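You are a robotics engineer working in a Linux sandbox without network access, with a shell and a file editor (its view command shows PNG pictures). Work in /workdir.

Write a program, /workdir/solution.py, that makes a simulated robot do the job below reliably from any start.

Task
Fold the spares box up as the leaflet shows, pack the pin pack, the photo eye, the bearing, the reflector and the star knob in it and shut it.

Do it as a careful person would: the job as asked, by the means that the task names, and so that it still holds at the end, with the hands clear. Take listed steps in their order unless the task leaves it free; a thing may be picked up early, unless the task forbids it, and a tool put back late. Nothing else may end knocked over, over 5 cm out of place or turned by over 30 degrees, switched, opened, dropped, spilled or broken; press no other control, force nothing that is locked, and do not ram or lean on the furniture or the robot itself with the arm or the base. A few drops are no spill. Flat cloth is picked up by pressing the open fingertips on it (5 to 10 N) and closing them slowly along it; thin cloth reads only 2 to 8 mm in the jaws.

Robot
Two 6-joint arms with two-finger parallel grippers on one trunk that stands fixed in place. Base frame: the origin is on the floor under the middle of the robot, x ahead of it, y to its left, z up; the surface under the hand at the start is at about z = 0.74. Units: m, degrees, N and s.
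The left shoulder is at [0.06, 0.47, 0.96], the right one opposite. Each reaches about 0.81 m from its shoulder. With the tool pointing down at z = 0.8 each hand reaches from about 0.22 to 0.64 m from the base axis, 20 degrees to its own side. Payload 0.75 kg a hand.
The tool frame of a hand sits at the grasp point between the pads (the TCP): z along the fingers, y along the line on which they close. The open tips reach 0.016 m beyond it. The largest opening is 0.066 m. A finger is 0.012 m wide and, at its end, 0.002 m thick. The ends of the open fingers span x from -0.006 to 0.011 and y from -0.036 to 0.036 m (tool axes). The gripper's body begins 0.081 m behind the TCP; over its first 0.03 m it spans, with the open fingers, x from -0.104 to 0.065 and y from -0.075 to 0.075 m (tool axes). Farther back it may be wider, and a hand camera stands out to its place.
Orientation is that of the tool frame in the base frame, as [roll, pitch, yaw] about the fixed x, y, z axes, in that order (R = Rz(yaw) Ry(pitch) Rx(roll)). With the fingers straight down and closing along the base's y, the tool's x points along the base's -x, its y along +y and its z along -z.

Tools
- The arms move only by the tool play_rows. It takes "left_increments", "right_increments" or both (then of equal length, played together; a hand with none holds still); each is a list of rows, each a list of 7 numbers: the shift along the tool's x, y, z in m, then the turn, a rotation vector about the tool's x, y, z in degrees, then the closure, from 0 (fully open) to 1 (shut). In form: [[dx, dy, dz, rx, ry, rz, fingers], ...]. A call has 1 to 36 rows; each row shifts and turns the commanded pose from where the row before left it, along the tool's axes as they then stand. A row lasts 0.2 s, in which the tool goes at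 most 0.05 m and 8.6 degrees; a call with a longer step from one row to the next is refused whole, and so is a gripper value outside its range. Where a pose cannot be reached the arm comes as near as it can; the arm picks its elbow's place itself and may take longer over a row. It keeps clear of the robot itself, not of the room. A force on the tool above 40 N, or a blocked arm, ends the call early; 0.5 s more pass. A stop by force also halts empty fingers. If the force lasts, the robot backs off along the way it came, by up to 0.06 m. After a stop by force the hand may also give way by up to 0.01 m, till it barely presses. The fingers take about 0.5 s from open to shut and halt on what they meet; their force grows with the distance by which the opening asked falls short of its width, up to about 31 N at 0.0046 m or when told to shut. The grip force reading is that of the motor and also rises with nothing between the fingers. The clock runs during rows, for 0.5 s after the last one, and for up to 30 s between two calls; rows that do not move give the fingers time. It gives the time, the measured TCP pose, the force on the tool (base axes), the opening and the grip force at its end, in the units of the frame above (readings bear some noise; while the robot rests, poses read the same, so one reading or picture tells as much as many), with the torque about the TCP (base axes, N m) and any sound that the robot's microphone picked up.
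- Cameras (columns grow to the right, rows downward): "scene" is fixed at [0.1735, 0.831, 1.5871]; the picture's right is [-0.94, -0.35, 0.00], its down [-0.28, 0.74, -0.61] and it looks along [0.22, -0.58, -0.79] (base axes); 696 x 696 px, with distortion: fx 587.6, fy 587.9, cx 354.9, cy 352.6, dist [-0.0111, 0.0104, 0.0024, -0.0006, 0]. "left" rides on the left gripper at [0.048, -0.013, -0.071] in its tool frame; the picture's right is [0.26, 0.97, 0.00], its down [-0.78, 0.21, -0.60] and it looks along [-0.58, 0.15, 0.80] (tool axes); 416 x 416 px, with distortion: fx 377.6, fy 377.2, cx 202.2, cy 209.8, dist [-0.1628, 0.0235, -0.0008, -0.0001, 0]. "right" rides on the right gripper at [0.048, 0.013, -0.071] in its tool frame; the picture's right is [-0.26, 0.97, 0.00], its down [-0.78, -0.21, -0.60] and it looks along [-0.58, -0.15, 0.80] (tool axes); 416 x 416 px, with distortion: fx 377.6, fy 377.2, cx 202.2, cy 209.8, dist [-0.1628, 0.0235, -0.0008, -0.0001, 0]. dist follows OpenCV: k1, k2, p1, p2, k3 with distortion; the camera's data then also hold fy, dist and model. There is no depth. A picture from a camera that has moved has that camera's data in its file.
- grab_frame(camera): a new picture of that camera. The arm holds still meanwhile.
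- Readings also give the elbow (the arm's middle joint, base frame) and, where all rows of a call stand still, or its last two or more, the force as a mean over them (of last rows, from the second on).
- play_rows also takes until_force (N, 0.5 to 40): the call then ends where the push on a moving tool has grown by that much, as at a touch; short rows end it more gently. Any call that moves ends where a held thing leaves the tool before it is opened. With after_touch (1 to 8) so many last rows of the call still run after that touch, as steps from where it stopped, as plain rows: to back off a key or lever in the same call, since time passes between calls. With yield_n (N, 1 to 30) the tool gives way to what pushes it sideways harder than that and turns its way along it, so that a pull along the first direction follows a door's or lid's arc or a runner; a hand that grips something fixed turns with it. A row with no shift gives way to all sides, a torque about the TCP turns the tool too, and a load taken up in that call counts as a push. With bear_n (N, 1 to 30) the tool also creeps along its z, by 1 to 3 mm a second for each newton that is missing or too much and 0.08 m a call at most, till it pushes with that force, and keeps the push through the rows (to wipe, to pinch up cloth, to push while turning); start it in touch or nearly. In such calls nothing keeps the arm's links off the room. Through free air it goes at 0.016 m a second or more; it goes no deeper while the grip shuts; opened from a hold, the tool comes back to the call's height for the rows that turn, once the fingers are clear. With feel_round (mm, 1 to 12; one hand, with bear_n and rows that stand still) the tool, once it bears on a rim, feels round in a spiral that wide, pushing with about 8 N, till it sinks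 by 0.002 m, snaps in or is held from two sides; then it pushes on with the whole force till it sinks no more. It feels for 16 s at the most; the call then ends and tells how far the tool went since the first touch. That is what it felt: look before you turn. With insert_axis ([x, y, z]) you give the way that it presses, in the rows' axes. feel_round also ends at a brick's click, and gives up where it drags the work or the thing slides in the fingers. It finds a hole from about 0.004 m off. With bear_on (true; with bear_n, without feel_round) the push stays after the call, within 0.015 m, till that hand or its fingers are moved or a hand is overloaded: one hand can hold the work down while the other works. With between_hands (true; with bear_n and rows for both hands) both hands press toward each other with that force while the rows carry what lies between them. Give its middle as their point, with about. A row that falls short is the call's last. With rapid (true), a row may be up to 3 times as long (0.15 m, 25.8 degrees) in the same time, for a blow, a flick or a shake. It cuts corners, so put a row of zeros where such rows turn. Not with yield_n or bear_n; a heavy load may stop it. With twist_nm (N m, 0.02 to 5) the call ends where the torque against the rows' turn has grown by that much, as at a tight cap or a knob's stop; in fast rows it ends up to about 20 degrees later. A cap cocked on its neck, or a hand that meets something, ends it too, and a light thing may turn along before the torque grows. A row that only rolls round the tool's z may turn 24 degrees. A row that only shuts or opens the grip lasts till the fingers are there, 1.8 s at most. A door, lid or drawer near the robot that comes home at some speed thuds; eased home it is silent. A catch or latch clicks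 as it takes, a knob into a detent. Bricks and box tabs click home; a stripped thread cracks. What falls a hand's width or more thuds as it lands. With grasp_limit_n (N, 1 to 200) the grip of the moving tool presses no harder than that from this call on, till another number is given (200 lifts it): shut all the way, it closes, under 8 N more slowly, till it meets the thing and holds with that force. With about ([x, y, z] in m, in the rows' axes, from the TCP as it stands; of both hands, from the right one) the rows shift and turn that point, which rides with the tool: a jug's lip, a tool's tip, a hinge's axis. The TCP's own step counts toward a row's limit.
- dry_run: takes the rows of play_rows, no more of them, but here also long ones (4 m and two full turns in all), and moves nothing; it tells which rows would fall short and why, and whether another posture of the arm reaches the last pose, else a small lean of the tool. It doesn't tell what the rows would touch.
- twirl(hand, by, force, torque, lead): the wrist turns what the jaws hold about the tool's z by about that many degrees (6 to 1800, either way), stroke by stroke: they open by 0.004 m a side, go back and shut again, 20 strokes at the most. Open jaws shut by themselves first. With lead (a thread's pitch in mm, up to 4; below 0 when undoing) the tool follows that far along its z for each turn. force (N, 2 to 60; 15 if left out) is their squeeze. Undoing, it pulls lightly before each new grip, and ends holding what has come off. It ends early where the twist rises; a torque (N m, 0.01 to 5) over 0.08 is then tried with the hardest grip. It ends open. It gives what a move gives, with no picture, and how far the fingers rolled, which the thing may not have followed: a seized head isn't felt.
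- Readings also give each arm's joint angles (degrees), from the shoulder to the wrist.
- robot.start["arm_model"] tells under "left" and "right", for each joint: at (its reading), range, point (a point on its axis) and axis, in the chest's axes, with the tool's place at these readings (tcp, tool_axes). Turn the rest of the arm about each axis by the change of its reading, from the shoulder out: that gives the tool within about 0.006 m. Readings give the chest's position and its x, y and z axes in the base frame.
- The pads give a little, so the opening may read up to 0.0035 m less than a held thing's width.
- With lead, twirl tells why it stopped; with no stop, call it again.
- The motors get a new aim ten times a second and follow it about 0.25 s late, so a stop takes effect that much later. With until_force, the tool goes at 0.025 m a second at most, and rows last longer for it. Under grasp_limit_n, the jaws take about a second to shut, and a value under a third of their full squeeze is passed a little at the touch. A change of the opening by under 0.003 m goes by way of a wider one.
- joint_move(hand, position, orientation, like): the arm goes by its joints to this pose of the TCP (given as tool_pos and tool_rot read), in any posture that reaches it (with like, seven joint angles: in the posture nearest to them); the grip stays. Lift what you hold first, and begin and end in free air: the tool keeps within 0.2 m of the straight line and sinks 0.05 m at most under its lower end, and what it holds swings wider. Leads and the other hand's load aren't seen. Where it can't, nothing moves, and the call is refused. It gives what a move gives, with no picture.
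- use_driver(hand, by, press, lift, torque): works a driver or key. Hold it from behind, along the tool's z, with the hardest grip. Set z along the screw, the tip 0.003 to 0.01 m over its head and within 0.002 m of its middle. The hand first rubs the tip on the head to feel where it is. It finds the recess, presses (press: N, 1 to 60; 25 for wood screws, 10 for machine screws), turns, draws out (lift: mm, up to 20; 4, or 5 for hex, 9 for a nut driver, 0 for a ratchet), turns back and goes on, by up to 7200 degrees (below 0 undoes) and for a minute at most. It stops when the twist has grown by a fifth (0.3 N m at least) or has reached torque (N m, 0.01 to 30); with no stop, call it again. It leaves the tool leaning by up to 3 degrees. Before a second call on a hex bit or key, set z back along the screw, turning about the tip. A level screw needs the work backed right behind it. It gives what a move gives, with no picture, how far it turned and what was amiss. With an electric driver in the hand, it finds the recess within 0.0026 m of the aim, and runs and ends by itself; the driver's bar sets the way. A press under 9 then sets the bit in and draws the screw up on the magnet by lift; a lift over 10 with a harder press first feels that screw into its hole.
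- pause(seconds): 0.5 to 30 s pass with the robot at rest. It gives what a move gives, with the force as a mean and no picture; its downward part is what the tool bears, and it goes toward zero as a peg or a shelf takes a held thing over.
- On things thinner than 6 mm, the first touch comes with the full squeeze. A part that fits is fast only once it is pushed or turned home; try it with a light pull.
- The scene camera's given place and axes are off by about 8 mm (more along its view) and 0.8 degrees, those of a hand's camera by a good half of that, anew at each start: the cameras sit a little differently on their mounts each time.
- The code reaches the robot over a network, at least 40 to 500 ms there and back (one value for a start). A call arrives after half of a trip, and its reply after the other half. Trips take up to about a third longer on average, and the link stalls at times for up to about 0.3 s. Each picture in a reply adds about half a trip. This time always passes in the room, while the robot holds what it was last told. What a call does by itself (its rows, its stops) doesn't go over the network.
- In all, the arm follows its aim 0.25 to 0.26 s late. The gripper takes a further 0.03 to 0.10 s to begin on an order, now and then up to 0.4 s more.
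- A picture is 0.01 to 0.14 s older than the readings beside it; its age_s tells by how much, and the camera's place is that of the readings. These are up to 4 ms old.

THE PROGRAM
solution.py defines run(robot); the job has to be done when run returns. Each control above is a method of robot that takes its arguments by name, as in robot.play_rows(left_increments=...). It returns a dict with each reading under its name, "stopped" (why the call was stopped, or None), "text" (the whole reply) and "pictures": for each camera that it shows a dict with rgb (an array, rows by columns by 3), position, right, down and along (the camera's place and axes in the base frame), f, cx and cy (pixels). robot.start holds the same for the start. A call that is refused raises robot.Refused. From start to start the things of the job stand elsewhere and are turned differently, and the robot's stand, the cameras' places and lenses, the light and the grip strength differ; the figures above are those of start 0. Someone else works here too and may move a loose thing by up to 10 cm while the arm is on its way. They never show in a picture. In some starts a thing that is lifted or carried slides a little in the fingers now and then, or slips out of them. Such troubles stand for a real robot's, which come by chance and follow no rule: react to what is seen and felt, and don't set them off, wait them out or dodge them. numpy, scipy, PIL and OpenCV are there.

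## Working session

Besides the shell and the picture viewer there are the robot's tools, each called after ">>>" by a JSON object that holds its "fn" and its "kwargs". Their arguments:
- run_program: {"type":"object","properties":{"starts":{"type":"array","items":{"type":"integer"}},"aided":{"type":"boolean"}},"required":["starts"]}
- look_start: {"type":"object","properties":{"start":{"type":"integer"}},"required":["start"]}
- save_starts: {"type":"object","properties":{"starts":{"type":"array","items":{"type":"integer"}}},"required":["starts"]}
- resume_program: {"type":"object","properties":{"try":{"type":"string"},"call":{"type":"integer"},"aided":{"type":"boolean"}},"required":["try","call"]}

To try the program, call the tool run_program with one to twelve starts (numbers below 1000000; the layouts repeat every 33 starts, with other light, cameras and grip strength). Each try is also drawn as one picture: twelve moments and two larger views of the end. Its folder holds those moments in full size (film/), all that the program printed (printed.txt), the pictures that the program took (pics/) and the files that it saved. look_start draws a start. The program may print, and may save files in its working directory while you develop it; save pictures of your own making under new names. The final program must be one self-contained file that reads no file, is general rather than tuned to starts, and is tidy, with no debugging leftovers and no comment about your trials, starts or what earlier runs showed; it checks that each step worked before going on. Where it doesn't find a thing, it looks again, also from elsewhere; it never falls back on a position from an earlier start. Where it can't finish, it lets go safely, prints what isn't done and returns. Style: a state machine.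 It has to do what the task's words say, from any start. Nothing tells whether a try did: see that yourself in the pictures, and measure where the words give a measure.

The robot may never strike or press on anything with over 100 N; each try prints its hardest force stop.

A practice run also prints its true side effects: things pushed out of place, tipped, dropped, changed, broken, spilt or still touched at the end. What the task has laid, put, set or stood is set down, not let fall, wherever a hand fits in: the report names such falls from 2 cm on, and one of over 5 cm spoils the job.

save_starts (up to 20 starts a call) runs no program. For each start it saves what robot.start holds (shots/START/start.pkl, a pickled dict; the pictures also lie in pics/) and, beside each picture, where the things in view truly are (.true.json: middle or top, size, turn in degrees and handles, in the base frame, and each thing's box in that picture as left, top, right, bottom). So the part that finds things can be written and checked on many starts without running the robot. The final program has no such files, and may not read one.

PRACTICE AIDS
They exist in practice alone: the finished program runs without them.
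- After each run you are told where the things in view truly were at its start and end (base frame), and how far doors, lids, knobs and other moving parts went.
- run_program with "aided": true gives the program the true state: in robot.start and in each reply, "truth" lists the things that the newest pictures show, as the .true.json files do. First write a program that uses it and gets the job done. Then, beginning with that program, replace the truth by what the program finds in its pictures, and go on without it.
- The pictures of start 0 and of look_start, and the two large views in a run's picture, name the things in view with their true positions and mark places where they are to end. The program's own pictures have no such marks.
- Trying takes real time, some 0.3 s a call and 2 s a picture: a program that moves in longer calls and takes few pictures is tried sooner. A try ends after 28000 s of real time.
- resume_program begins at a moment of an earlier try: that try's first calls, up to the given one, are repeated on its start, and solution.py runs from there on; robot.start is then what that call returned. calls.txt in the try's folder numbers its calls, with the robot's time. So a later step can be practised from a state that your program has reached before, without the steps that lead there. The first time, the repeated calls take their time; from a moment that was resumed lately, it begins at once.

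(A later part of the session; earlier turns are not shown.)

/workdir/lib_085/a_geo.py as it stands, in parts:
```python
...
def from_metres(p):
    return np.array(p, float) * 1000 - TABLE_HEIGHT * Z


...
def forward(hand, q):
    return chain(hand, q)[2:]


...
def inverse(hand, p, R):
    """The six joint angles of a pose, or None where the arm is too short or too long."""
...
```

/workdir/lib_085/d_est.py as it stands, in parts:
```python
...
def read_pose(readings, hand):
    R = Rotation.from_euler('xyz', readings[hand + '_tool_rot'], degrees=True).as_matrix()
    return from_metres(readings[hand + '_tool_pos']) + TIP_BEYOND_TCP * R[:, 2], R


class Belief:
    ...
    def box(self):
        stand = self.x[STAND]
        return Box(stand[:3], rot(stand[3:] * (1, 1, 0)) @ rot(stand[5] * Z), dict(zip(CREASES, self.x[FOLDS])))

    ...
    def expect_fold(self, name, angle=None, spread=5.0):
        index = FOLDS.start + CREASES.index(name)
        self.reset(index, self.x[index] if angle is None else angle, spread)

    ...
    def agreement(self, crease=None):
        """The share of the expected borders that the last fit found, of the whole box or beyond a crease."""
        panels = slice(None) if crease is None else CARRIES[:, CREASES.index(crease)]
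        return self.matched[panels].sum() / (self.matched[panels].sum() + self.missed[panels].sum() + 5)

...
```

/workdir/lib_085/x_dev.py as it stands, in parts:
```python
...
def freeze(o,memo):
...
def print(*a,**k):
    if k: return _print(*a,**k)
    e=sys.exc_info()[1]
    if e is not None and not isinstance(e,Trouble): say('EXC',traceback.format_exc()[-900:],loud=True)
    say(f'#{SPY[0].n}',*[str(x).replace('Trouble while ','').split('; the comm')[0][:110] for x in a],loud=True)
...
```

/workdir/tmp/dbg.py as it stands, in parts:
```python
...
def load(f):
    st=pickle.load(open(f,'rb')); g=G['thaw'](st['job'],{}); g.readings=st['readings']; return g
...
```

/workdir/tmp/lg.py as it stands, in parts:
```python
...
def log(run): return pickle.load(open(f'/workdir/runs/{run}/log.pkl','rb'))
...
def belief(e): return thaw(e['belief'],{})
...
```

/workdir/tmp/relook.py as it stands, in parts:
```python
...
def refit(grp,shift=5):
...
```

View /workdir/tmp/m.png

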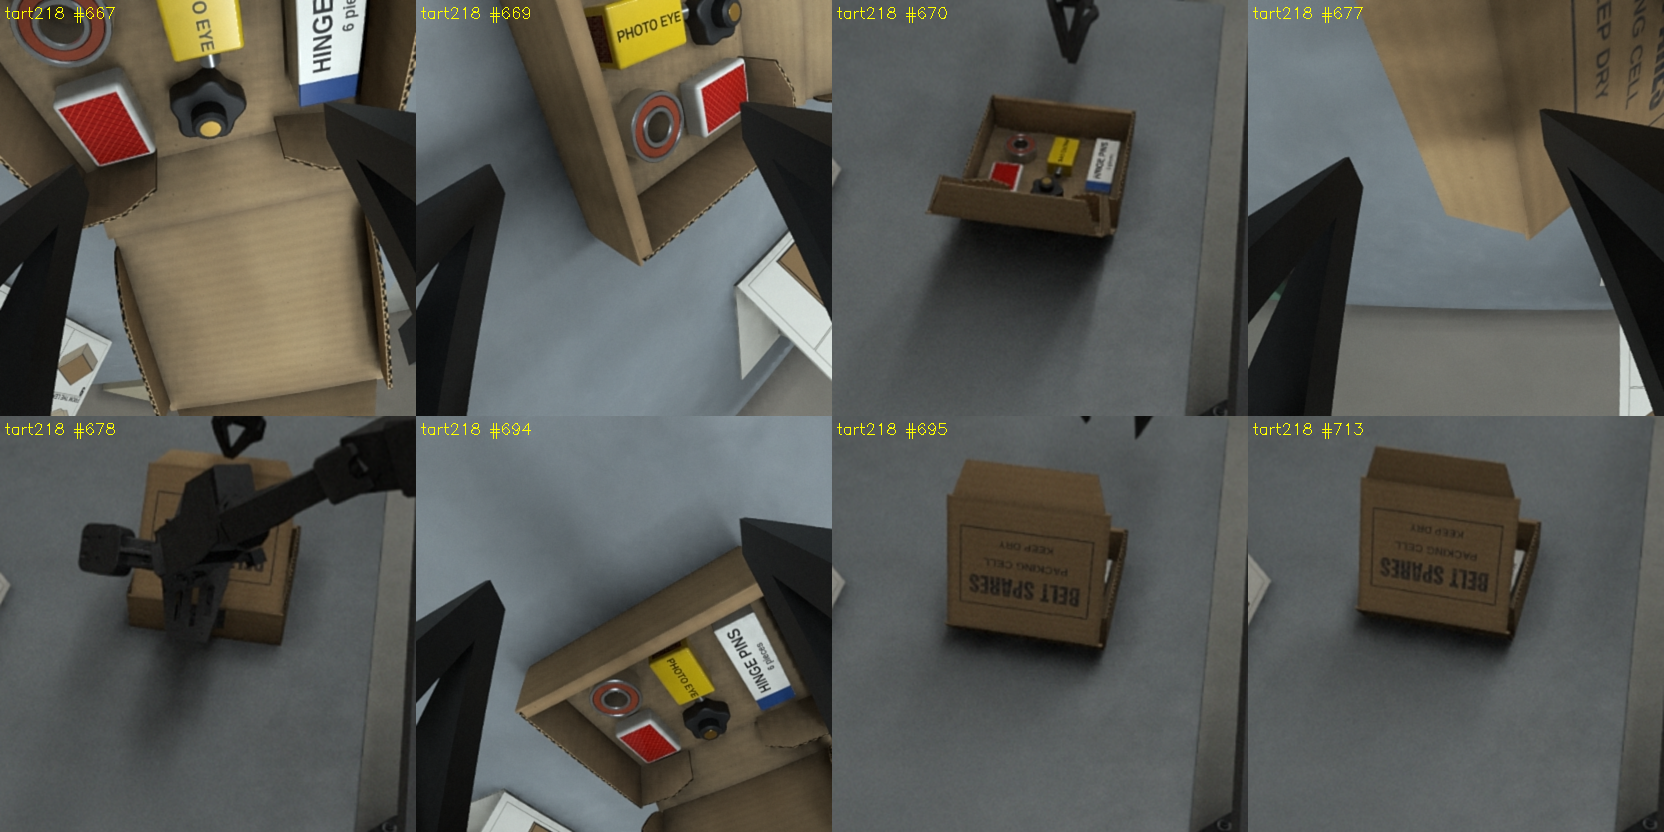

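```bash
cd /workdir; cat > tmp/tk.py <<'EOF'
exec(open('/workdir/tmp/lg.py').read())
for d in sorted(glob.glob('/workdir/runs/08[25]_*/calls.pkl')):
    run=d.split('/')[-2]; C=pickle.load(open(d,'rb')); T=[c for c in C if 'tuck' in c['who']]
    if not T: continue
    L=log(run); n0=T[0]['n']; e=[e for e in L if e['n']>n0][1]; e2=[x for x in L if x['n']>e['n']][0]
    def at(c,h='right'):
        bp,bR=c['box']; r=c['r']; p,R=forward(h,inverse(h,*read_pose(r,h))+c['off'][h]); return ((p-c['cmd'][h][0])@bR)[1:]
    T=[c for c in T if c['n']<e2['n'] and 'right_increments' in c['kw'] and c['who'][1]=='tuck']; b=T[1]['box']
    tb=from_metres(e['truth']['spares box']['centre']) if 'spares box' in e['truth'] else None
    pre=[x for x in L if x['n']<n0 and 'spares box' in x['truth']][-1]; err0=from_metres(pre['truth']['spares box']['centre'])-T[0]['box'][0]
    k=[i for i,c in enumerate(T) if abs(c['cmd']['right'][3]@c['box'][1][:,1]-4)<.1][0]
    print(run[4:].ljust(9),{a:round(e['fold'][a]) for a in ('back','lid','flap','back ear-','back ear+','wing-','wing+')}.values().__repr__()[12:-1],'derr',None if tb is None else ((tb-b[0]-err0)@b[1])[:2],'L',at(T[0],'left'),
      'miss',*[at(c) for c in T[k:k+4]],'F',*[(np.array(c['r']['right_contact_force'])@c['box'][1])[1:] for c in T[k:k+4:3]])
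EOF
python tmp/tk.py
```

```text
start53   [91, 46, 53, 111, 111, 96, 98] derr [-0.1 -1. ] L [-4.8  6.4] miss [-4.1 -1. ] [5.3 5.7] [-1.6 -2.2] [-2.2 -2.7] F [-10.4   4.3] [-5.7  6.5]
start58   [91, 51, 48, 100, 100, 97, 98] derr [0.2 0.7] L [-1.7 -0.6] miss [-2.7 -0.3] [3.1 4.6] [-1.8 -0.4] [-3.  -3.1] F [-10.3   3.1] [-7.   4.9]
start59   [91, 52, 54, 102, 101, 98, 97] derr [ 0.3 -0.5] L [-1.6 -1.6] miss [-4.5 -1.8] [6.7 4.8] [-1.8 -4.9] [-1.5 -2.6] F [-11.1   3.6] [-6.7  6.4]
start62   [91, 52, 53, 101, 101, 98, 98] derr [-0.4  0.2] L [-2.1 -1.2] miss [-1.8 -1.7] [5.4 4.5] [-0.  -2.9] [-1.1 -3.2] F [-10.    4.2] [-6.3  5.2]
start63   [91, 52, 52, 100, 100, 95, 97] derr [1.2 1.5] L [-2.2 -1.7] miss [-4.5 -1.6] [7.4 5.7] [-3.2 -2.7] [-3.1 -2.6] F [-10.9   3.1] [-6.2  6.3]
start65   [91, 52, 52, 100, 100, 98, 98] derr [1.9 0.7] L [-1.2 -1.1] miss [-2.4 -2.5] [6.1 4.2] [-1.2 -3.2] [-1.5 -2.9] F [-10.3   4.2] [-6.2  7.9]
start75   [91, 52, 53, 100, 100, 100, 95] derr [2.2 0.1] L [-2.3 -1.5] miss [-4.3  0. ] [3.  4.9] [-3.5 -1.5] [-2.  -1.1] F [-10.3   4.1] [-5.5  8.6]
start80   [91, 51, 46, 107, 107, 97, 98] derr [ 3.7 -0. ] L [-3.  -2.4] miss [-4.  -0.9] [3.5 2.3] [-1.1 -4.1] [-1.4 -3. ] F [-11.4   3.1] [-9.2  6.3]
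start81   [91, 50, 51, 107, 106, 96, 95] derr [ 0.4 -0.3] L [-0.2 -4.3] miss [-2.7 -2.6] [3.2 4.3] [-2. -3.] [-1.5 -2.7] F [-10.    3.9] [-6.1  7.2]
start82   [91, 51, 52, 102, 102, 96, 98] derr [ 1.4 -1.4] L [-1.7 -0.5] miss [-3.8 -0.9] [6.2 4.1] [-2.2 -2.5] [-2.5 -3.6] F [-10.7   4. ] [-6.4  6.3]
start83   [91, 53, 50, 101, 101, 94, 97] derr [ 0.1 -1.2] L [-1.9 -1.7] miss [-2.1 -0.6] [7.1 4.5] [-0.6 -2.4] [-2.  -3.5] F [-12.    3.1] [-7.2  4.8]
start85   [91, 51, 54, 101, 101, 97, 99] derr [0.8 1.3] L [-0.7 -1.7] miss [-3.6 -0.4] [6.3 3.4] [-3.3 -2.6] [-2.7 -2.1] F [-10.   4.] [-6.   7.9]
start101  [91, 53, 51, 100, 100, 96, 97] derr [-0.4  1.7] L [-2.5 -2.3] miss [-3.4 -0.3] [7.4 5.2] [-1.5 -1.9] [-1.4 -2.9] F [-12.5   2.9] [-7.9  6.3]
start107  [91, 51, 53, 100, 100, 97, 98] derr [2.3 0.5] L [-0.  -0.1] miss [-3.2 -2.4] [3.2 3.7] [-2.9 -3.8] [-0.9 -2.2] F [-10.    4.1] [-4.9  7.1]
start212  [91, 50, 54, 103, 103, 101, 98] derr [1.7 3.5] L [ 0.  -0.6] miss [-3.9  0.5] [2.9 1.5] [-3.1 -2. ] [-3.7 -2.2] F [-10.9   3.6] [-6.2  4.9]
start213  [91, 46, 52, 110, 100, 96, 97] derr [1.2 0.3] L [-4.7  6.8] miss [-4.3 -1.6] [8.5 6.3] [-1.9 -3. ] [-2.9 -3.3] F [-10.7   3.5] [-6.2  6.7]
start214  [91, 51, 52, 101, 101, 96, 97] derr [-0.1  0.5] L [-1.2 -1.6] miss [-2.4 -0.9] [5.3 3.2] [ 0.2 -2. ] [-1.  -3.1] F [-9.8  3.8] [-5.8  6.5]
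start215  [91, 50, 41, 101, 101, 96, 99] derr [ 0.3 -0.5] L [-0.2 -0.8] miss [-2.6  0.4] [3.9 1.9] [-2.5 -3.4] [-2.5 -1.6] F [-9.6  2.7] [-7.4  6.5]
start216  [91, 46, 47, 112, 112, 96, 97] derr [ 2.9 -1.3] L [-4.9  5.8] miss [-8.9  0.6] [-6.6  1.6] [-3.  -2.6] [6.3 3.6] F [1.9 0.2] [-10.4   4.4]
start217  [91, 52, 50, 101, 101, 97, 97] derr [ 0.4 -0.4] L [-1.7 -1.7] miss [-4.6 -0.1] [4.3 5.2] [-3.2 -1.5] [-4.7 -2.6] F [-10.3   3.5] [-7.6  6.7]
start218  [91, 46, 50, 110, 110, 99, 97] derr [ 3. -6.] L [-5.1  6.6] miss [-10.8  -7. ] [-0.3  6.6] [ 2.3 -4.3] [5.7 3.8] F [-16.4   7.3] [-4.  14.8]
start219  [91, 47, 53, 111, 111, 97, 98] derr [ 0.9 -0.1] L [-4.1  5.6] miss [-3.2 -2.6] [8.1 5.7] [-1.5 -3.6] [-0.  -0.8] F [-11.9   3.2] [-7.6  7.9]
start220  [91, 53, 51, 101, 101, 96, 97] derr [ 2.2 -1.7] L [-1.6 -0.9] miss [-4.1 -1.7] [8.3 7. ] [-1.6 -2.5] [-1.3 -2.8] F [-11.4   2.9] [-5.6  6.3]
```

```bash
cd /workdir; python tmp/calls.py 085_start218 696 712 b | cut -c1-300 | head -12; python tmp/show.py 085_start218:698,705,706,713; sed -n 1,135p lib/d_est.py
```

```text
#696 t=1326 travel   l 0 cmd [-278.8  205.1  225.1] is [-279.5  206.2  224.5] rot [-0.   0.  -0.1] gap 66/64.5 sq0 push [0. 0. 0.] F [ 1.9 -3.1 -0.5] T [-0.  0. -0.] | r 21 cmd [   0. -105.   90.] is [   2.3 -106.7   90.1] rot [ 0.1  0.  -0. ] gap 66/65.9 sq0 push [0. 0. 0.] F [ 0.2 -0.5  3.6] T [1.
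#699 t=1330 lean_lid   l 0 cmd [-279.   205.9  225.5] is [-279.8  207.   225. ] rot [-0.   0.  -0.1] gap 66/64.5 sq0 push [0. 0. 0.] F [ 1.4 -3.2 -0.8] T [ 0.  0. -1.] | r 10 cmd [  0. -82.  36.] is [ -1.4 -81.4  36. ] rot [-0.1 -0.4  0.5] gap 0/0.0 sq20 push [0. 0. 0.] F [-6.5 -6.4  2.6] T [0. 0. 1
#700 t=1335 travel   l 20 cmd [  0.  310.6  79.4] is [  0.3 309.9  81. ] rot [ 0.  -0.  -0.4] gap 0/0.0 sq18 push [0. 0. 0.] F [-0.  -0.   3.3] T [-1.  1. -1.] | r 0 cmd [ -1.4 -81.4  36. ] is [ -0.9 -80.8  35.8] rot [ 0.  -0.1  0.1] gap 0/0.0 sq20 push [0. 0. 0.] F [-4.7 -5.5  2.5] T [0. 0. 1.] | 
#701 t=1341 lean_lid   l 27 cmd [ 0.  58.8 61.4] is [12.9 59.5 88.1] rot [-3.  -1.2  1. ] gap 64/65.3 sq4 push [ 0.  -3.7 -4.7] F [-11.   19.3  26.7] T [-12.   3.  -5.] | r 0 cmd [ -1.4 -81.4  36. ] is [ 12.4 -92.9  34.2] rot [-0.3 -0.1 -1.7] gap 0/0.0 sq20 push [0. 0. 0.] F [ -3.2 -10.    4.7] T [-
#702 t=1342 insist   l 3 cmd [ 0.  58.8 61.4] is [13.  56.1 87.3] rot [-2.9 -1.4  0.8] gap 64/65.9 sq5 push [  2.7  -6.  -10. ] F [-10.9  17.7  28.4] T [-12.   2.  -4.] | r 0 cmd [ -1.4 -81.4  36. ] is [ 12.4 -93.   34.1] rot [-0.3  0.  -1.7] gap 0/0.0 sq20 push [0. 0. 0.] F [-2.3 -9.7  3.8] T [-1. 
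#703 t=1343 insist   l 2 cmd [ 0.  58.8 61.4] is [12.9 53.4 86.6] rot [-3.2 -1.4  1.1] gap 64/65.9 sq5 push [  2.5  -5.  -10.6] F [-5.8 10.1 27.7] T [-12.   3.  -4.] | r 0 cmd [ -1.4 -81.4  36. ] is [ 12.3 -92.9  34. ] rot [-0.3  0.  -1.7] gap 0/0.0 sq20 push [0. 0. 0.] F [ -1.9 -11.    3.6] T [-2. 
#704 t=1346 tuck   l 0 cmd [ 0.  58.8 61.4] is [13.3 53.6 81.1] rot [-2.4 -1.2  1.7] gap 64/65.9 sq5 push [  2.5  -5.  -10.6] F [-1.7  4.  19.9] T [-8.  3. -0.] | r 15 cmd [ -0.  -45.3 174.3] is [  2.4 -44.4 188.7] rot [ 1.4 -0.4 -0.6] gap 50/49.4 sq0 push [0. 0. 0.] F [ -5.5 -11.2   7.8] T [2. 1. 1
#707 t=1349 withdraw   l 0 cmd [ 0.  58.8 61.3] is [12.2 54.7 76. ] rot [-2.  -0.9  1.6] gap 64/65.9 sq5 push [  2.5  -5.1 -10.6] F [ 0.2  3.9 15.5] T [-7.  3. -0.] | r 4 cmd [  2.4 -44.2 188.7] is [  2.6 -44.  183. ] rot [-0.4  0.3 -0. ] gap 61/61.0 sq0 push [0. 0. 0.] F [1.4 0.5 6.4] T [1. 1. 0.] 
#708 t=1351 withdraw   l 0 cmd [ 0.  58.8 61.3] is [11.5 55.3 72.8] rot [-1.6 -0.7  1.5] gap 64/65.6 sq4 push [  2.5  -5.1 -10.6] F [ 1.4  3.8 14.7] T [-7.  3. -0.] | r 6 cmd [ -6.8 -39.4 267.1] is [-10.8 -38.7 252.5] rot [-1.6  1.4  0.3] gap 61/61.6 sq0 push [0. 0. 0.] F [ -7.7 -13.4  -3.6] T [ 1. 
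#709 t=1353 withdraw   l 6 cmd [ 0.  58.8 61.3] is [10.7 56.7 70.2] rot [-1.2 -0.9  1.1] gap 66/64.5 sq1 push [0. 0. 0.] F [2.8 0.8 6.6] T [-2.  2. -0.] | r 0 cmd [-10.8 -38.7 252.5] is [ -9.5 -37.6 254. ] rot [ 0.2 -0.4  0.1] gap 61/61.6 sq0 push [0. 0. 0.] F [-2.3 -2.5 -0.5] T [ 0.  1. -0.] | 
#710 t=1355 withdraw   l 6 cmd [  0.   82.3 132.3] is [  1.3  80.6 130.7] rot [-0.3  0.   0.1] gap 66/64.0 sq0 push [0. 0. 0.] F [-0.7 -0.  -5.9] T [-0. -1.  0.] | r 0 cmd [-10.8 -38.7 252.5] is [ -9.5 -37.5 253.8] rot [ 0.2 -0.4  0.1] gap 61/61.6 sq0 push [0. 0. 0.] F [-2.1 -2.1  0.9] T [ 0.  1. -1
#711 t=1359 travel   l 0 cmd [  1.3  80.6 130.7] is [  2.2  80.6 132. ] rot [-0.  -0.2 -0.1] gap 66/64.0 sq0 push [0. 0. 0.] F [ 1.  -1.4 -5.3] T [-0. -1.  1.] | r 17 cmd [-209.4 -255.7  225. ] is [-210.8 -255.5  221.4] rot [ 0.4 -0.4  0.3] gap 66/65.6 sq0 push [0. 0. 0.] F [2.  5.8 1.9] T [-1. -0. 


# ---------------------------------------------------------------- what is known of the arms, the cameras and the box

OFFSET = {'left': slice(0, 6), 'right': slice(18, 24)}
PLAY = {'left': slice(6, 12), 'right': slice(24, 30)}
MOUNT = {'left': slice(12, 18), 'right': slice(30, 36), 'scene': slice(36, 42)}
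STAND, FOLDS = slice(42, 48), slice(48, 62)
OFFSET_SPREAD, PLAY_SPREAD = vec(0.8, 0.4, 0.5, 2.5, 1.5, 2), vec(0.08, 0.08, 0.1, 0.25, 0.25, 0.2)


def read_pose(readings, hand):
    R = Rotation.from_euler('xyz', readings[hand + '_tool_rot'], degrees=True).as_matrix()
    return from_metres(readings[hand + '_tool_pos']) + TIP_BEYOND_TCP * R[:, 2], R


class Belief:
    """A Kalman filter over the joints' offsets and play, the cameras' mounts, the box's place and its creases."""

    def __init__(self, start):
        arm = np.r_[OFFSET_SPREAD, PLAY_SPREAD, 2.7, 2.7, 2.7, 0.4, 0.4, 0.4]
        self.x = np.zeros(FOLDS.stop)
        self.P = np.diag(np.r_[arm, arm, 7, 7, 9, 0.7, 0.7, 0.7, 10, 10, 0.1, 0.05, 0.05, 3, np.full(len(CREASES), 0.2)] ** 2)
        self.matched, self.missed, self.merit = np.zeros(len(NAMES)), np.zeros(len(NAMES)), 0
        self.seat, self.fingertips, self.locked = {}, {hand: [] for hand in HANDS}, {}
        for hand in HANDS:
            p, R = read_pose(start, hand)
            view = View(hand, start['pictures'][hand])
            self.seat[hand] = (view.p - p) @ R, R.T @ view.R
            along_view, shift = 7 * view.R[:, 2] @ R, slice(MOUNT[hand].start, MOUNT[hand].start + 3)
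            self.P[shift, shift] += np.outer(along_view, along_view)
            self.fit_fingertips(self.adopt(view))

    def copy(self):
        twin = copy.copy(self)
        twin.x, twin.P = self.x.copy(), self.P.copy()
        return twin

    @property
    def box(self):
        stand = self.x[STAND]
        return Box(stand[:3], rot(stand[3:] * (1, 1, 0)) @ rot(stand[5] * Z), dict(zip(CREASES, self.x[FOLDS])))

    def offsets(self, hand):
        return self.x[OFFSET[hand]] + self.x[PLAY[hand]]

    def reset(self, where, mean, spread):
        self.x[where] = mean
        self.P[where, :] = self.P[:, where] = 0
        index = np.arange(len(self.x))[where]
        self.P[index, index] = np.square(spread)

    def expect_box(self, p=None, yaw=None, shift=5.0, turn=2.0, tilt=0.3):
        """The box may have moved: take it to stand about here, on the table."""
        p = self.box.p if p is None else p
        yaw = self.x[STAND][5] if yaw is None else yaw
        self.reset(STAND, [p[0], p[1], 0, 0, 0, yaw], [shift, shift, 0.1 + tilt, tilt, tilt, turn])

    def expect_fold(self, name, angle=None, spread=5.0):
        index = FOLDS.start + CREASES.index(name)
        self.reset(index, self.x[index] if angle is None else angle, spread)

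    def loosen_folds(self, spread):
        """Creases that have been bent creep a little, unless the box's tabs lock them."""
        index = FOLDS.start + np.flatnonzero(np.abs(self.x[FOLDS]) > 3)
        self.P[index, index] += spread ** 2
        for name, angle in self.locked.items():
            self.expect_fold(name, angle, 1)

    def agreement(self, crease=None):
        """The share of the expected borders that the last fit found, of the whole box or beyond a crease."""
        panels = slice(None) if crease is None else CARRIES[:, CREASES.index(crease)]
        return self.matched[panels].sum() / (self.matched[panels].sum() + self.missed[panels].sum() + 5)

    def adopt(self, view):
        """Notes the joint readings behind a new picture."""
        view.given = view.p, view.R
        if view.camera in HANDS:
            at, axes = self.seat[view.camera]
            R = view.R @ axes.T
            view.joints = inverse(view.camera, view.p - R @ at, R)
            self.reset(PLAY[view.camera], 0, PLAY_SPREAD)
        self.place(view)
        return view

    def place(self, view):
        """Puts a view's camera where it is believed to have been."""
        mount = self.x[MOUNT[view.camera]]
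        if view.camera == 'scene':
            view.p, view.R = view.given[0] + mount[:3], rot(mount[3:]) @ view.given[1]
        else:
            at, axes = self.seat[view.camera]
            view.chain = chain(view.camera, view.joints + self.offsets(view.camera))
            p, R = view.chain[2:]
            view.p, view.R = p + R @ (at + mount[:3]), R @ rot(mount[3:]) @ axes

    def camera_columns(self, view, points, slopes, on_hand=False):
        """How the state moves fixed points (or points that ride on the hand) across a picture."""
        J = np.zeros((len(points), len(self.x)))
        mount = -rigid_columns(slopes, points, view.p)
        if view.camera in HANDS:
            pivots, axes, _, R = view.chain
            mount = np.c_[mount[:, :3] @ R, mount[:, 3:] @ R]
            if not on_hand:
                turns = np.radians(np.cross(points[:, None] - pivots, slopes[:, None]))
                J[:, OFFSET[view.camera]] = J[:, PLAY[view.camera]] = -(turns * axes).sum(2)
        J[:, MOUNT[view.camera]] = mount
        return J

    def rim_columns(self, view, points, across, panel):
        box = self.box
        slopes = pixel_slopes(view, points, across)
        J = self.camera_columns(view, points, slopes)
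        J[:, STAND] = rigid_columns(slopes, points, box.p)
        frames = box.frames()
        for k, name in enumerate(CREASES):
            (R, t), (_, at, out, _) = frames[name], PANELS[name]
            turn = np.radians(np.cross(points - t - R @ vec(*at, 0), slopes)) @ R @ vec(out[1], -out[0], 0)
            J[:, FOLDS.start + k] = turn * CARRIES[panel, k]
        return J

    def observe(self, J, miss, spread):
        gain = self.P @ J.T @ np.linalg.inv(J @ self.P @ J.T + np.eye(len(J)) * spread ** 2)
        self.x += gain @ miss
        self.P -= gain @ J @ self.P

    def fit_fingertips(self, view):
        """Finds the camera's shift on its mount from the corners of the wide open fingertips.

        Dark things behind them can mislead, so a sighting only counts where an earlier one saw the corners too.
        """
        p, R = view.chain[2:]
        m = -MIRROR[view.camera]
        corners = np.array([p + R @ vec(7.5, side * m * (WIDEST / 2 + 1), 0) for side in (-1, 1)])
        window = np.stack(np.meshgrid(*[np.arange(-55, 55, 0.5)] * 2), -1)
```

View /workdir/tmp/m.png

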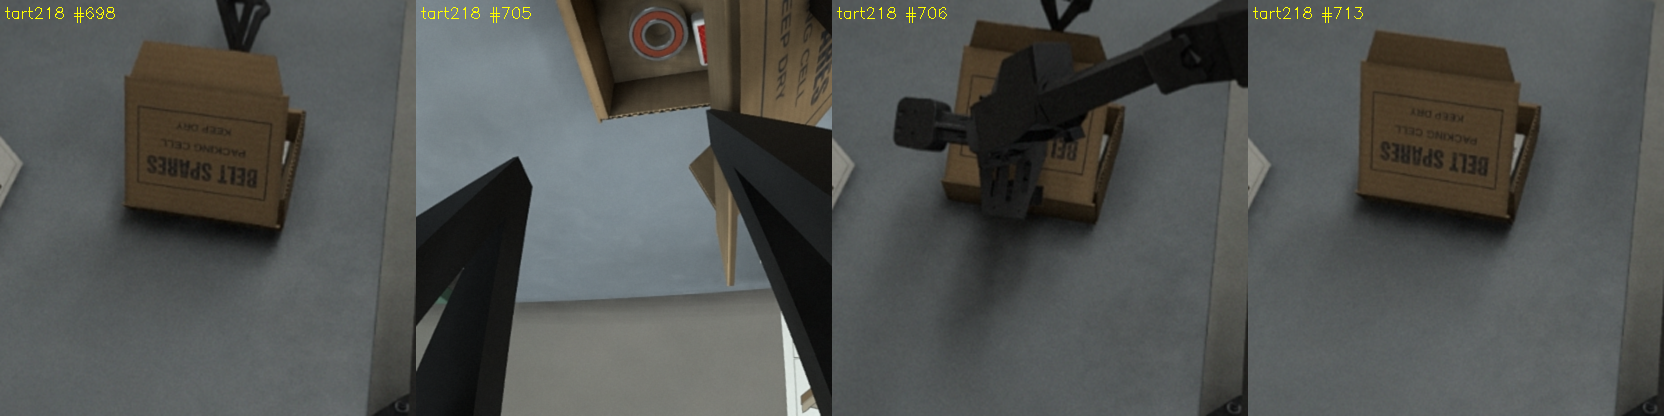

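```bash
cd /workdir; sed -n 135,209p lib/d_est.py; grep -n "def profile" -B22 -A14 lib/k_folder.py; grep -n "def look_at_front" -A14 lib/k_folder.py; cat > tmp/tk2.py <<'EOF'
__name__='x'; exec(open('/workdir/tmp/relook.py').read())
out=[]
for d in sorted(glob.glob('/workdir/runs/08[25]_*/calls.pkl')):
    run=d.split('/')[-2]; C=pickle.load(open(d,'rb')); T=[c for c in C if 'tuck' in c['who']]
    if not T: continue
    L=log(run); n0=T[0]['n']; grp=[e for e in L if e['n']>n0][:2]; e=grp[1]
    tb=from_metres(e['truth']['spares box']['centre']); pre=[x for x in L if x['n']<n0 and 'spares box' in x['truth']][-1]; err0=from_metres(pre['truth']['spares box']['centre'])-T[0]['box'][0]
    row=[]
    for mode in (0,1):
        G=[dict(x) for x in grp]
        if mode:
            b=belief(G[0]); b.expect_fold('back',91,0.5); G[0]['belief']=freeze(b,{}); G[0]['unsure']={'lid':[{'lid':a} for a in (52,42,62)]}
        b,_=refit(G,2.5); de=((tb-b.box.p-err0)@b.box.R)[:2]
        row+=[*de,b.box.fold['back']-e['fold']['back'],b.box.fold['lid']-e['fold']['lid'],b.box.fold['flap']-e['fold']['flap'],100*b.agreement()]
    out.append(row); print(run[4:].ljust(9),np.array(row[:6]),np.array(row[6:]),flush=True)
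out=np.array(out); print(out.mean(0)); print(out.std(0))
EOF
python tmp/tk2.py
```

```text
        window = np.stack(np.meshgrid(*[np.arange(-55, 55, 0.5)] * 2), -1)
        misses = []
        for uv, way in zip(view.project(corners), (unit((0.8 * m, -0.6)), unit((-0.15 * m, -1)))):
            light = sample(view.soft.sum(2), window + uv)
            _, labels, stats, _ = cv2.connectedComponentsWithStats((light < np.percentile(light, [3, 60]).mean()).astype(np.uint8))
            if len(stats) < 2:
                return
            finger = window[labels == 1 + stats[1:, cv2.CC_STAT_AREA].argmax()]
            misses.append(finger[finger @ way > (finger @ way).max() - 0.4].mean(0))
        miss, seen, earlier = np.ravel(misses), view.project(corners) + misses, self.fingertips[view.camera]
        confirmed = np.abs(miss).max() < 53 and any(np.abs(seen - other).max() < 1.5 for other in earlier)
        earlier.append(seen)
        points, across = np.repeat(corners, 2, 0), np.tile(np.eye(2), (2, 1))
        J = self.camera_columns(view, points, pixel_slopes(view, points, across), on_hand=True)
        if confirmed and miss @ np.linalg.solve(J @ self.P @ J.T + np.eye(4) * 6, miss) < 22:
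            self.observe(J, miss, 2.0)
            self.place(view)

    def take_in(self, view, seen):
        """Takes in a rough sighting: the box as it seems to stand in this view."""
        spots = [(x, y) for x in (-70, 70) for y in (-70, 70)]
        aim = self.box.local(view.at_height(view.centre, 0))
        points, apparent = (np.repeat([box.at(aim[0] + x, aim[1] + y) for x, y in spots], 2, 0) for box in (self.box, seen))
        across = np.tile(np.eye(2), (len(spots), 1))
        miss = ((view.project(apparent) - view.project(points)) * across).sum(1)
        self.observe(self.rim_columns(view, points, across, np.zeros(len(points), int)), miss, 14.0)
        self.place(view)

    def fit(self, views, widest=40):
        """Fits the box's borders to the views, and counts by panel the border points that match and that do not."""
        prior, weight = self.x.copy(), np.linalg.inv(self.P)
        self.matched, self.missed, self.merit = np.zeros(len(NAMES)), np.zeros(len(NAMES)), -np.inf
        for limit in [r for r in (40, 30, 20, 14, 9, 6, 4) if r <= widest] + [3, 3]:
            borders = [border for view in views if (border := self.borders(view, limit))]
            if not borders:
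                self.x = prior
                return self
            J, miss, reach, found, hidden, panel = map(np.concatenate, zip(*borders))
            scale, step = np.maximum(reach / 5, 0.7), np.zeros(len(prior))
            for soften in (3, 2, 1, 1):
                w = found / (1 + ((miss - J @ step) / (soften * scale)) ** 2) / (3 * scale) ** 2
                H = J.T @ (J * w[:, None]) + weight
                step = np.linalg.solve(H, J.T @ (w * miss) - weight @ (self.x - prior))
            self.x += step
        self.P = np.linalg.inv(H)
        good = found & (np.abs(miss - J @ step) < 1.5)
        self.matched, self.missed = (np.bincount(panel[which], minlength=len(NAMES)) for which in (good, ~good & ~hidden))
        self.merit = self.matched.sum() - self.missed.sum() - sum(stray_card(self.box, view) for view in views) / 30
        return self

    def scan(self, views, name, angles):
        """The one of some angles of a crease at which most borders fall near real ones, with all else as it is."""
        def merit(angle):
            total = 0
            for view in views:
                rim = visible_rim(box.but({name: angle}), view)
                if len(rim.uv):
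                    reach = np.maximum(2.5 * view.focal[0] / np.linalg.norm(rim.points - view.p, axis=1), 2)
                    _, found, hidden = find_borders(view, rim, reach)
                    total += found.sum() - (~found & ~hidden).sum() / 2
            return total
        box = self.box
        for view in views:
            self.place(view)
        return max(angles, key=merit)

    def borders(self, view, limit):
        self.place(view)
        rim = visible_rim(self.box, view)
        if len(rim.uv) == 0:
            return None
        J = self.rim_columns(view, rim.points, rim.across, rim.panel)
        reach = np.clip(2.5 * np.sqrt(((J @ self.P) * J).sum(1)), 3, limit)
        offset, found, hidden = find_borders(view, rim, reach)
        return J, offset * found, reach, found, hidden, rim.panel
1-
2-
3-# ---------------------------------------------------------------- the folds
4-
5-PIN_FORCE = 20.0
6-EAR_START, EAR_PEAK = -10, 164
7-ROLLED_IN = {'front': 89, 'top': 80, 'inner': 99}
8-
9-
10:def profile(box, tip, lean, gap, finger=1, push=None, pitch=0):
11-    """A waypoint in the box's middle plane: the rear (1) or front (-1) fingertip at (y, z), the tips leaning to the rear."""
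12-    middle = np.array(tip) - finger * gap / 2 * vec(cos(lean), sin(lean))
13-    return to(box.at(0, *middle), box.R @ tool(0, lean, 90) @ rot(pitch * Y), gap, None if push is None else box.R @ vec(0, *push))
14-
15-
16-def on_outside(name, distance, off=0, **fold):
17-    """(y, z) in the box's axes of a point on the outer face of the lid or its flap, at a distance from their crease."""
18-    return Box(np.zeros(3), np.eye(3), fold).on(name, 0, PANELS[name][1][1] + distance, -CARD / 2 - off)[1:]
19-
20-
21-class Folder(Handler):
22-    """The strokes that fold the box."""
23-
24-    def __init__(self, robot):
192:    def look_at_front(self, **options):
193-        self.travel('right', *self.aimed('right', self.box.at(0, -85, 30), 225, self.box.yaw + 55, 55), WIDEST)
194-        self.look('right', 'scene', **options)
195-
196-    def ear_sweep(self, name, fold, outer=95, off=0):
197-        """The waypoint with one finger on a back ear's outer face, or so far off it, and the other outside its side.
198-
199-        Close to the robot's body the gripper leans away from it.
200-        """
201-        x, y = 89.5 - 37 * sin(fold) + (10 + off) * cos(fold), 76 + 37 * cos(fold) + (10 + off) * sin(fold)
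202-        outer = max(outer, x)
203-        p = self.box.at((1 if name.endswith('+') else -1) * (x + outer) / 2, y, 24)
204-        return to(p, rot(np.clip((BODY_FRONT + 90 - p[0]) / 1.7, 0, 14) * Y) @ self.box.R @ tool(-90, 25, -90), outer - x)
205-
206-    def sweep(self, name):
start53   [-0.1 -1.   0.4  0.2 -1.  70.8] [-0.1 -0.8 -0.1  0.8 -1.  71.1]
start58   [ 0.2  0.7 -6.3  7.1 -1.7 75. ] [ 0.2 -1.  -0.9  1.3 -0.1 79.3]
start59   [ 0.3 -0.5  0.4  0.5 -1.6 93.3] [ 0.3 -0.1 -0.2  1.3 -1.8 92.8]
start62   [-0.4  0.2 -4.8  5.6 -1.4 78.6] [-0.4 -2.3 -0.4  1.3 -0.7 80.6]
start63   [ 1.2  1.5 -2.8  2.8  0.1 90.7] [ 1.2  0.1 -0.2  0.2  0.7 90.6]
start65   [ 1.9  0.7 -4.6  5.2 -1.4 89.9] [ 1.7 -0.4 -0.8  1.5  0.2 90. ]
start75   [ 2.2  0.1 -2.4  2.5 -0.4 83.5] [ 2.2 -0.8 -0.2  0.4  0.3 83. ]
start80   [ 3.7 -0.  -3.2  3.3  3.8 85.1] [ 3.7 -1.4 -0.5  0.5  4.4 83.5]
start81   [ 0.4 -0.3 -0.8  1.3 -0.8 71.3] [ 0.4 -0.3 -0.4  0.8 -0.3 71.6]
start82   [ 1.4 -1.4 -2.4  3.1 -0.3 85.9] [ 1.3 -2.5 -0.2  0.8  0.1 84.8]
start83   [ 0.1 -1.2 -5.4  6.1 -0.1 61.7] [ 0.1 -3.6 -0.6  1.3  1.  61.2]
start85   [ 0.8  1.3 -3.   3.3 -0.8 92.9] [ 0.8  0.1 -0.3  0.6 -0.  91.6]
start101  [-0.4  1.7 -2.3  3.2 -0.6 68.3] [-0.4  0.8 -0.2  1.  -0.1 73. ]
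start107  [ 2.3  0.5 -2.7  2.6  0.9 94.9] [ 2.3 -0.4 -0.3  0.1  1.8 94.2]
start212  [ 1.7  3.5 -6.3  7.  -3.2 91.6] [ 1.9  1.7 -0.5  0.8  0.5 92.4]
start213  [ 1.2  0.3 -4.3  5.8 -2.1 68.5] [ 1.2 -0.9 -0.9  2.1 -1.3 68.6]
start214  [-0.1  0.5 -4.7  5.1 -2.4 66.7] [-0.1 -1.4 -0.5  0.7 -1.3 71.6]
start215  [ 0.3 -0.5 -0.6  0.8  6.7 85.7] [ 0.3 -0.6 -0.1  0.3  6.8 85.9]
start216  [ 2.9 -1.3 -1.6  2.  -0.5 81. ] [ 2.9 -1.8 -0.5  0.9 -0.4 83.3]
start217  [ 0.4 -0.4 -0.7  1.4 -3.2 72. ] [ 0.4 -0.4 -0.4  1.  -2.7 73.1]
start218  [ 3.  -6.   5.1 -4.7 -1.  91.6] [ 2.9 -3.  -0.7  1.4 -2.3 90.1]
start219  [ 0.9 -0.1 -1.1  1.   1.1 72.9] [ 0.9 -0.4 -0.8  0.9  1.2 73.2]
start220  [ 2.2 -1.7 -0.5  0.7 -0.6 88.4] [ 2.1 -1.7 -0.3  0.6 -0.5 89. ]
[ 1.1 -0.1 -2.4  2.9 -0.5 80.9  1.1 -0.9 -0.4  0.9  0.2 81.5]
[ 1.1  1.7  2.5  2.6  2.1 10.   1.1  1.2  0.2  0.5  2.   9.2]
```

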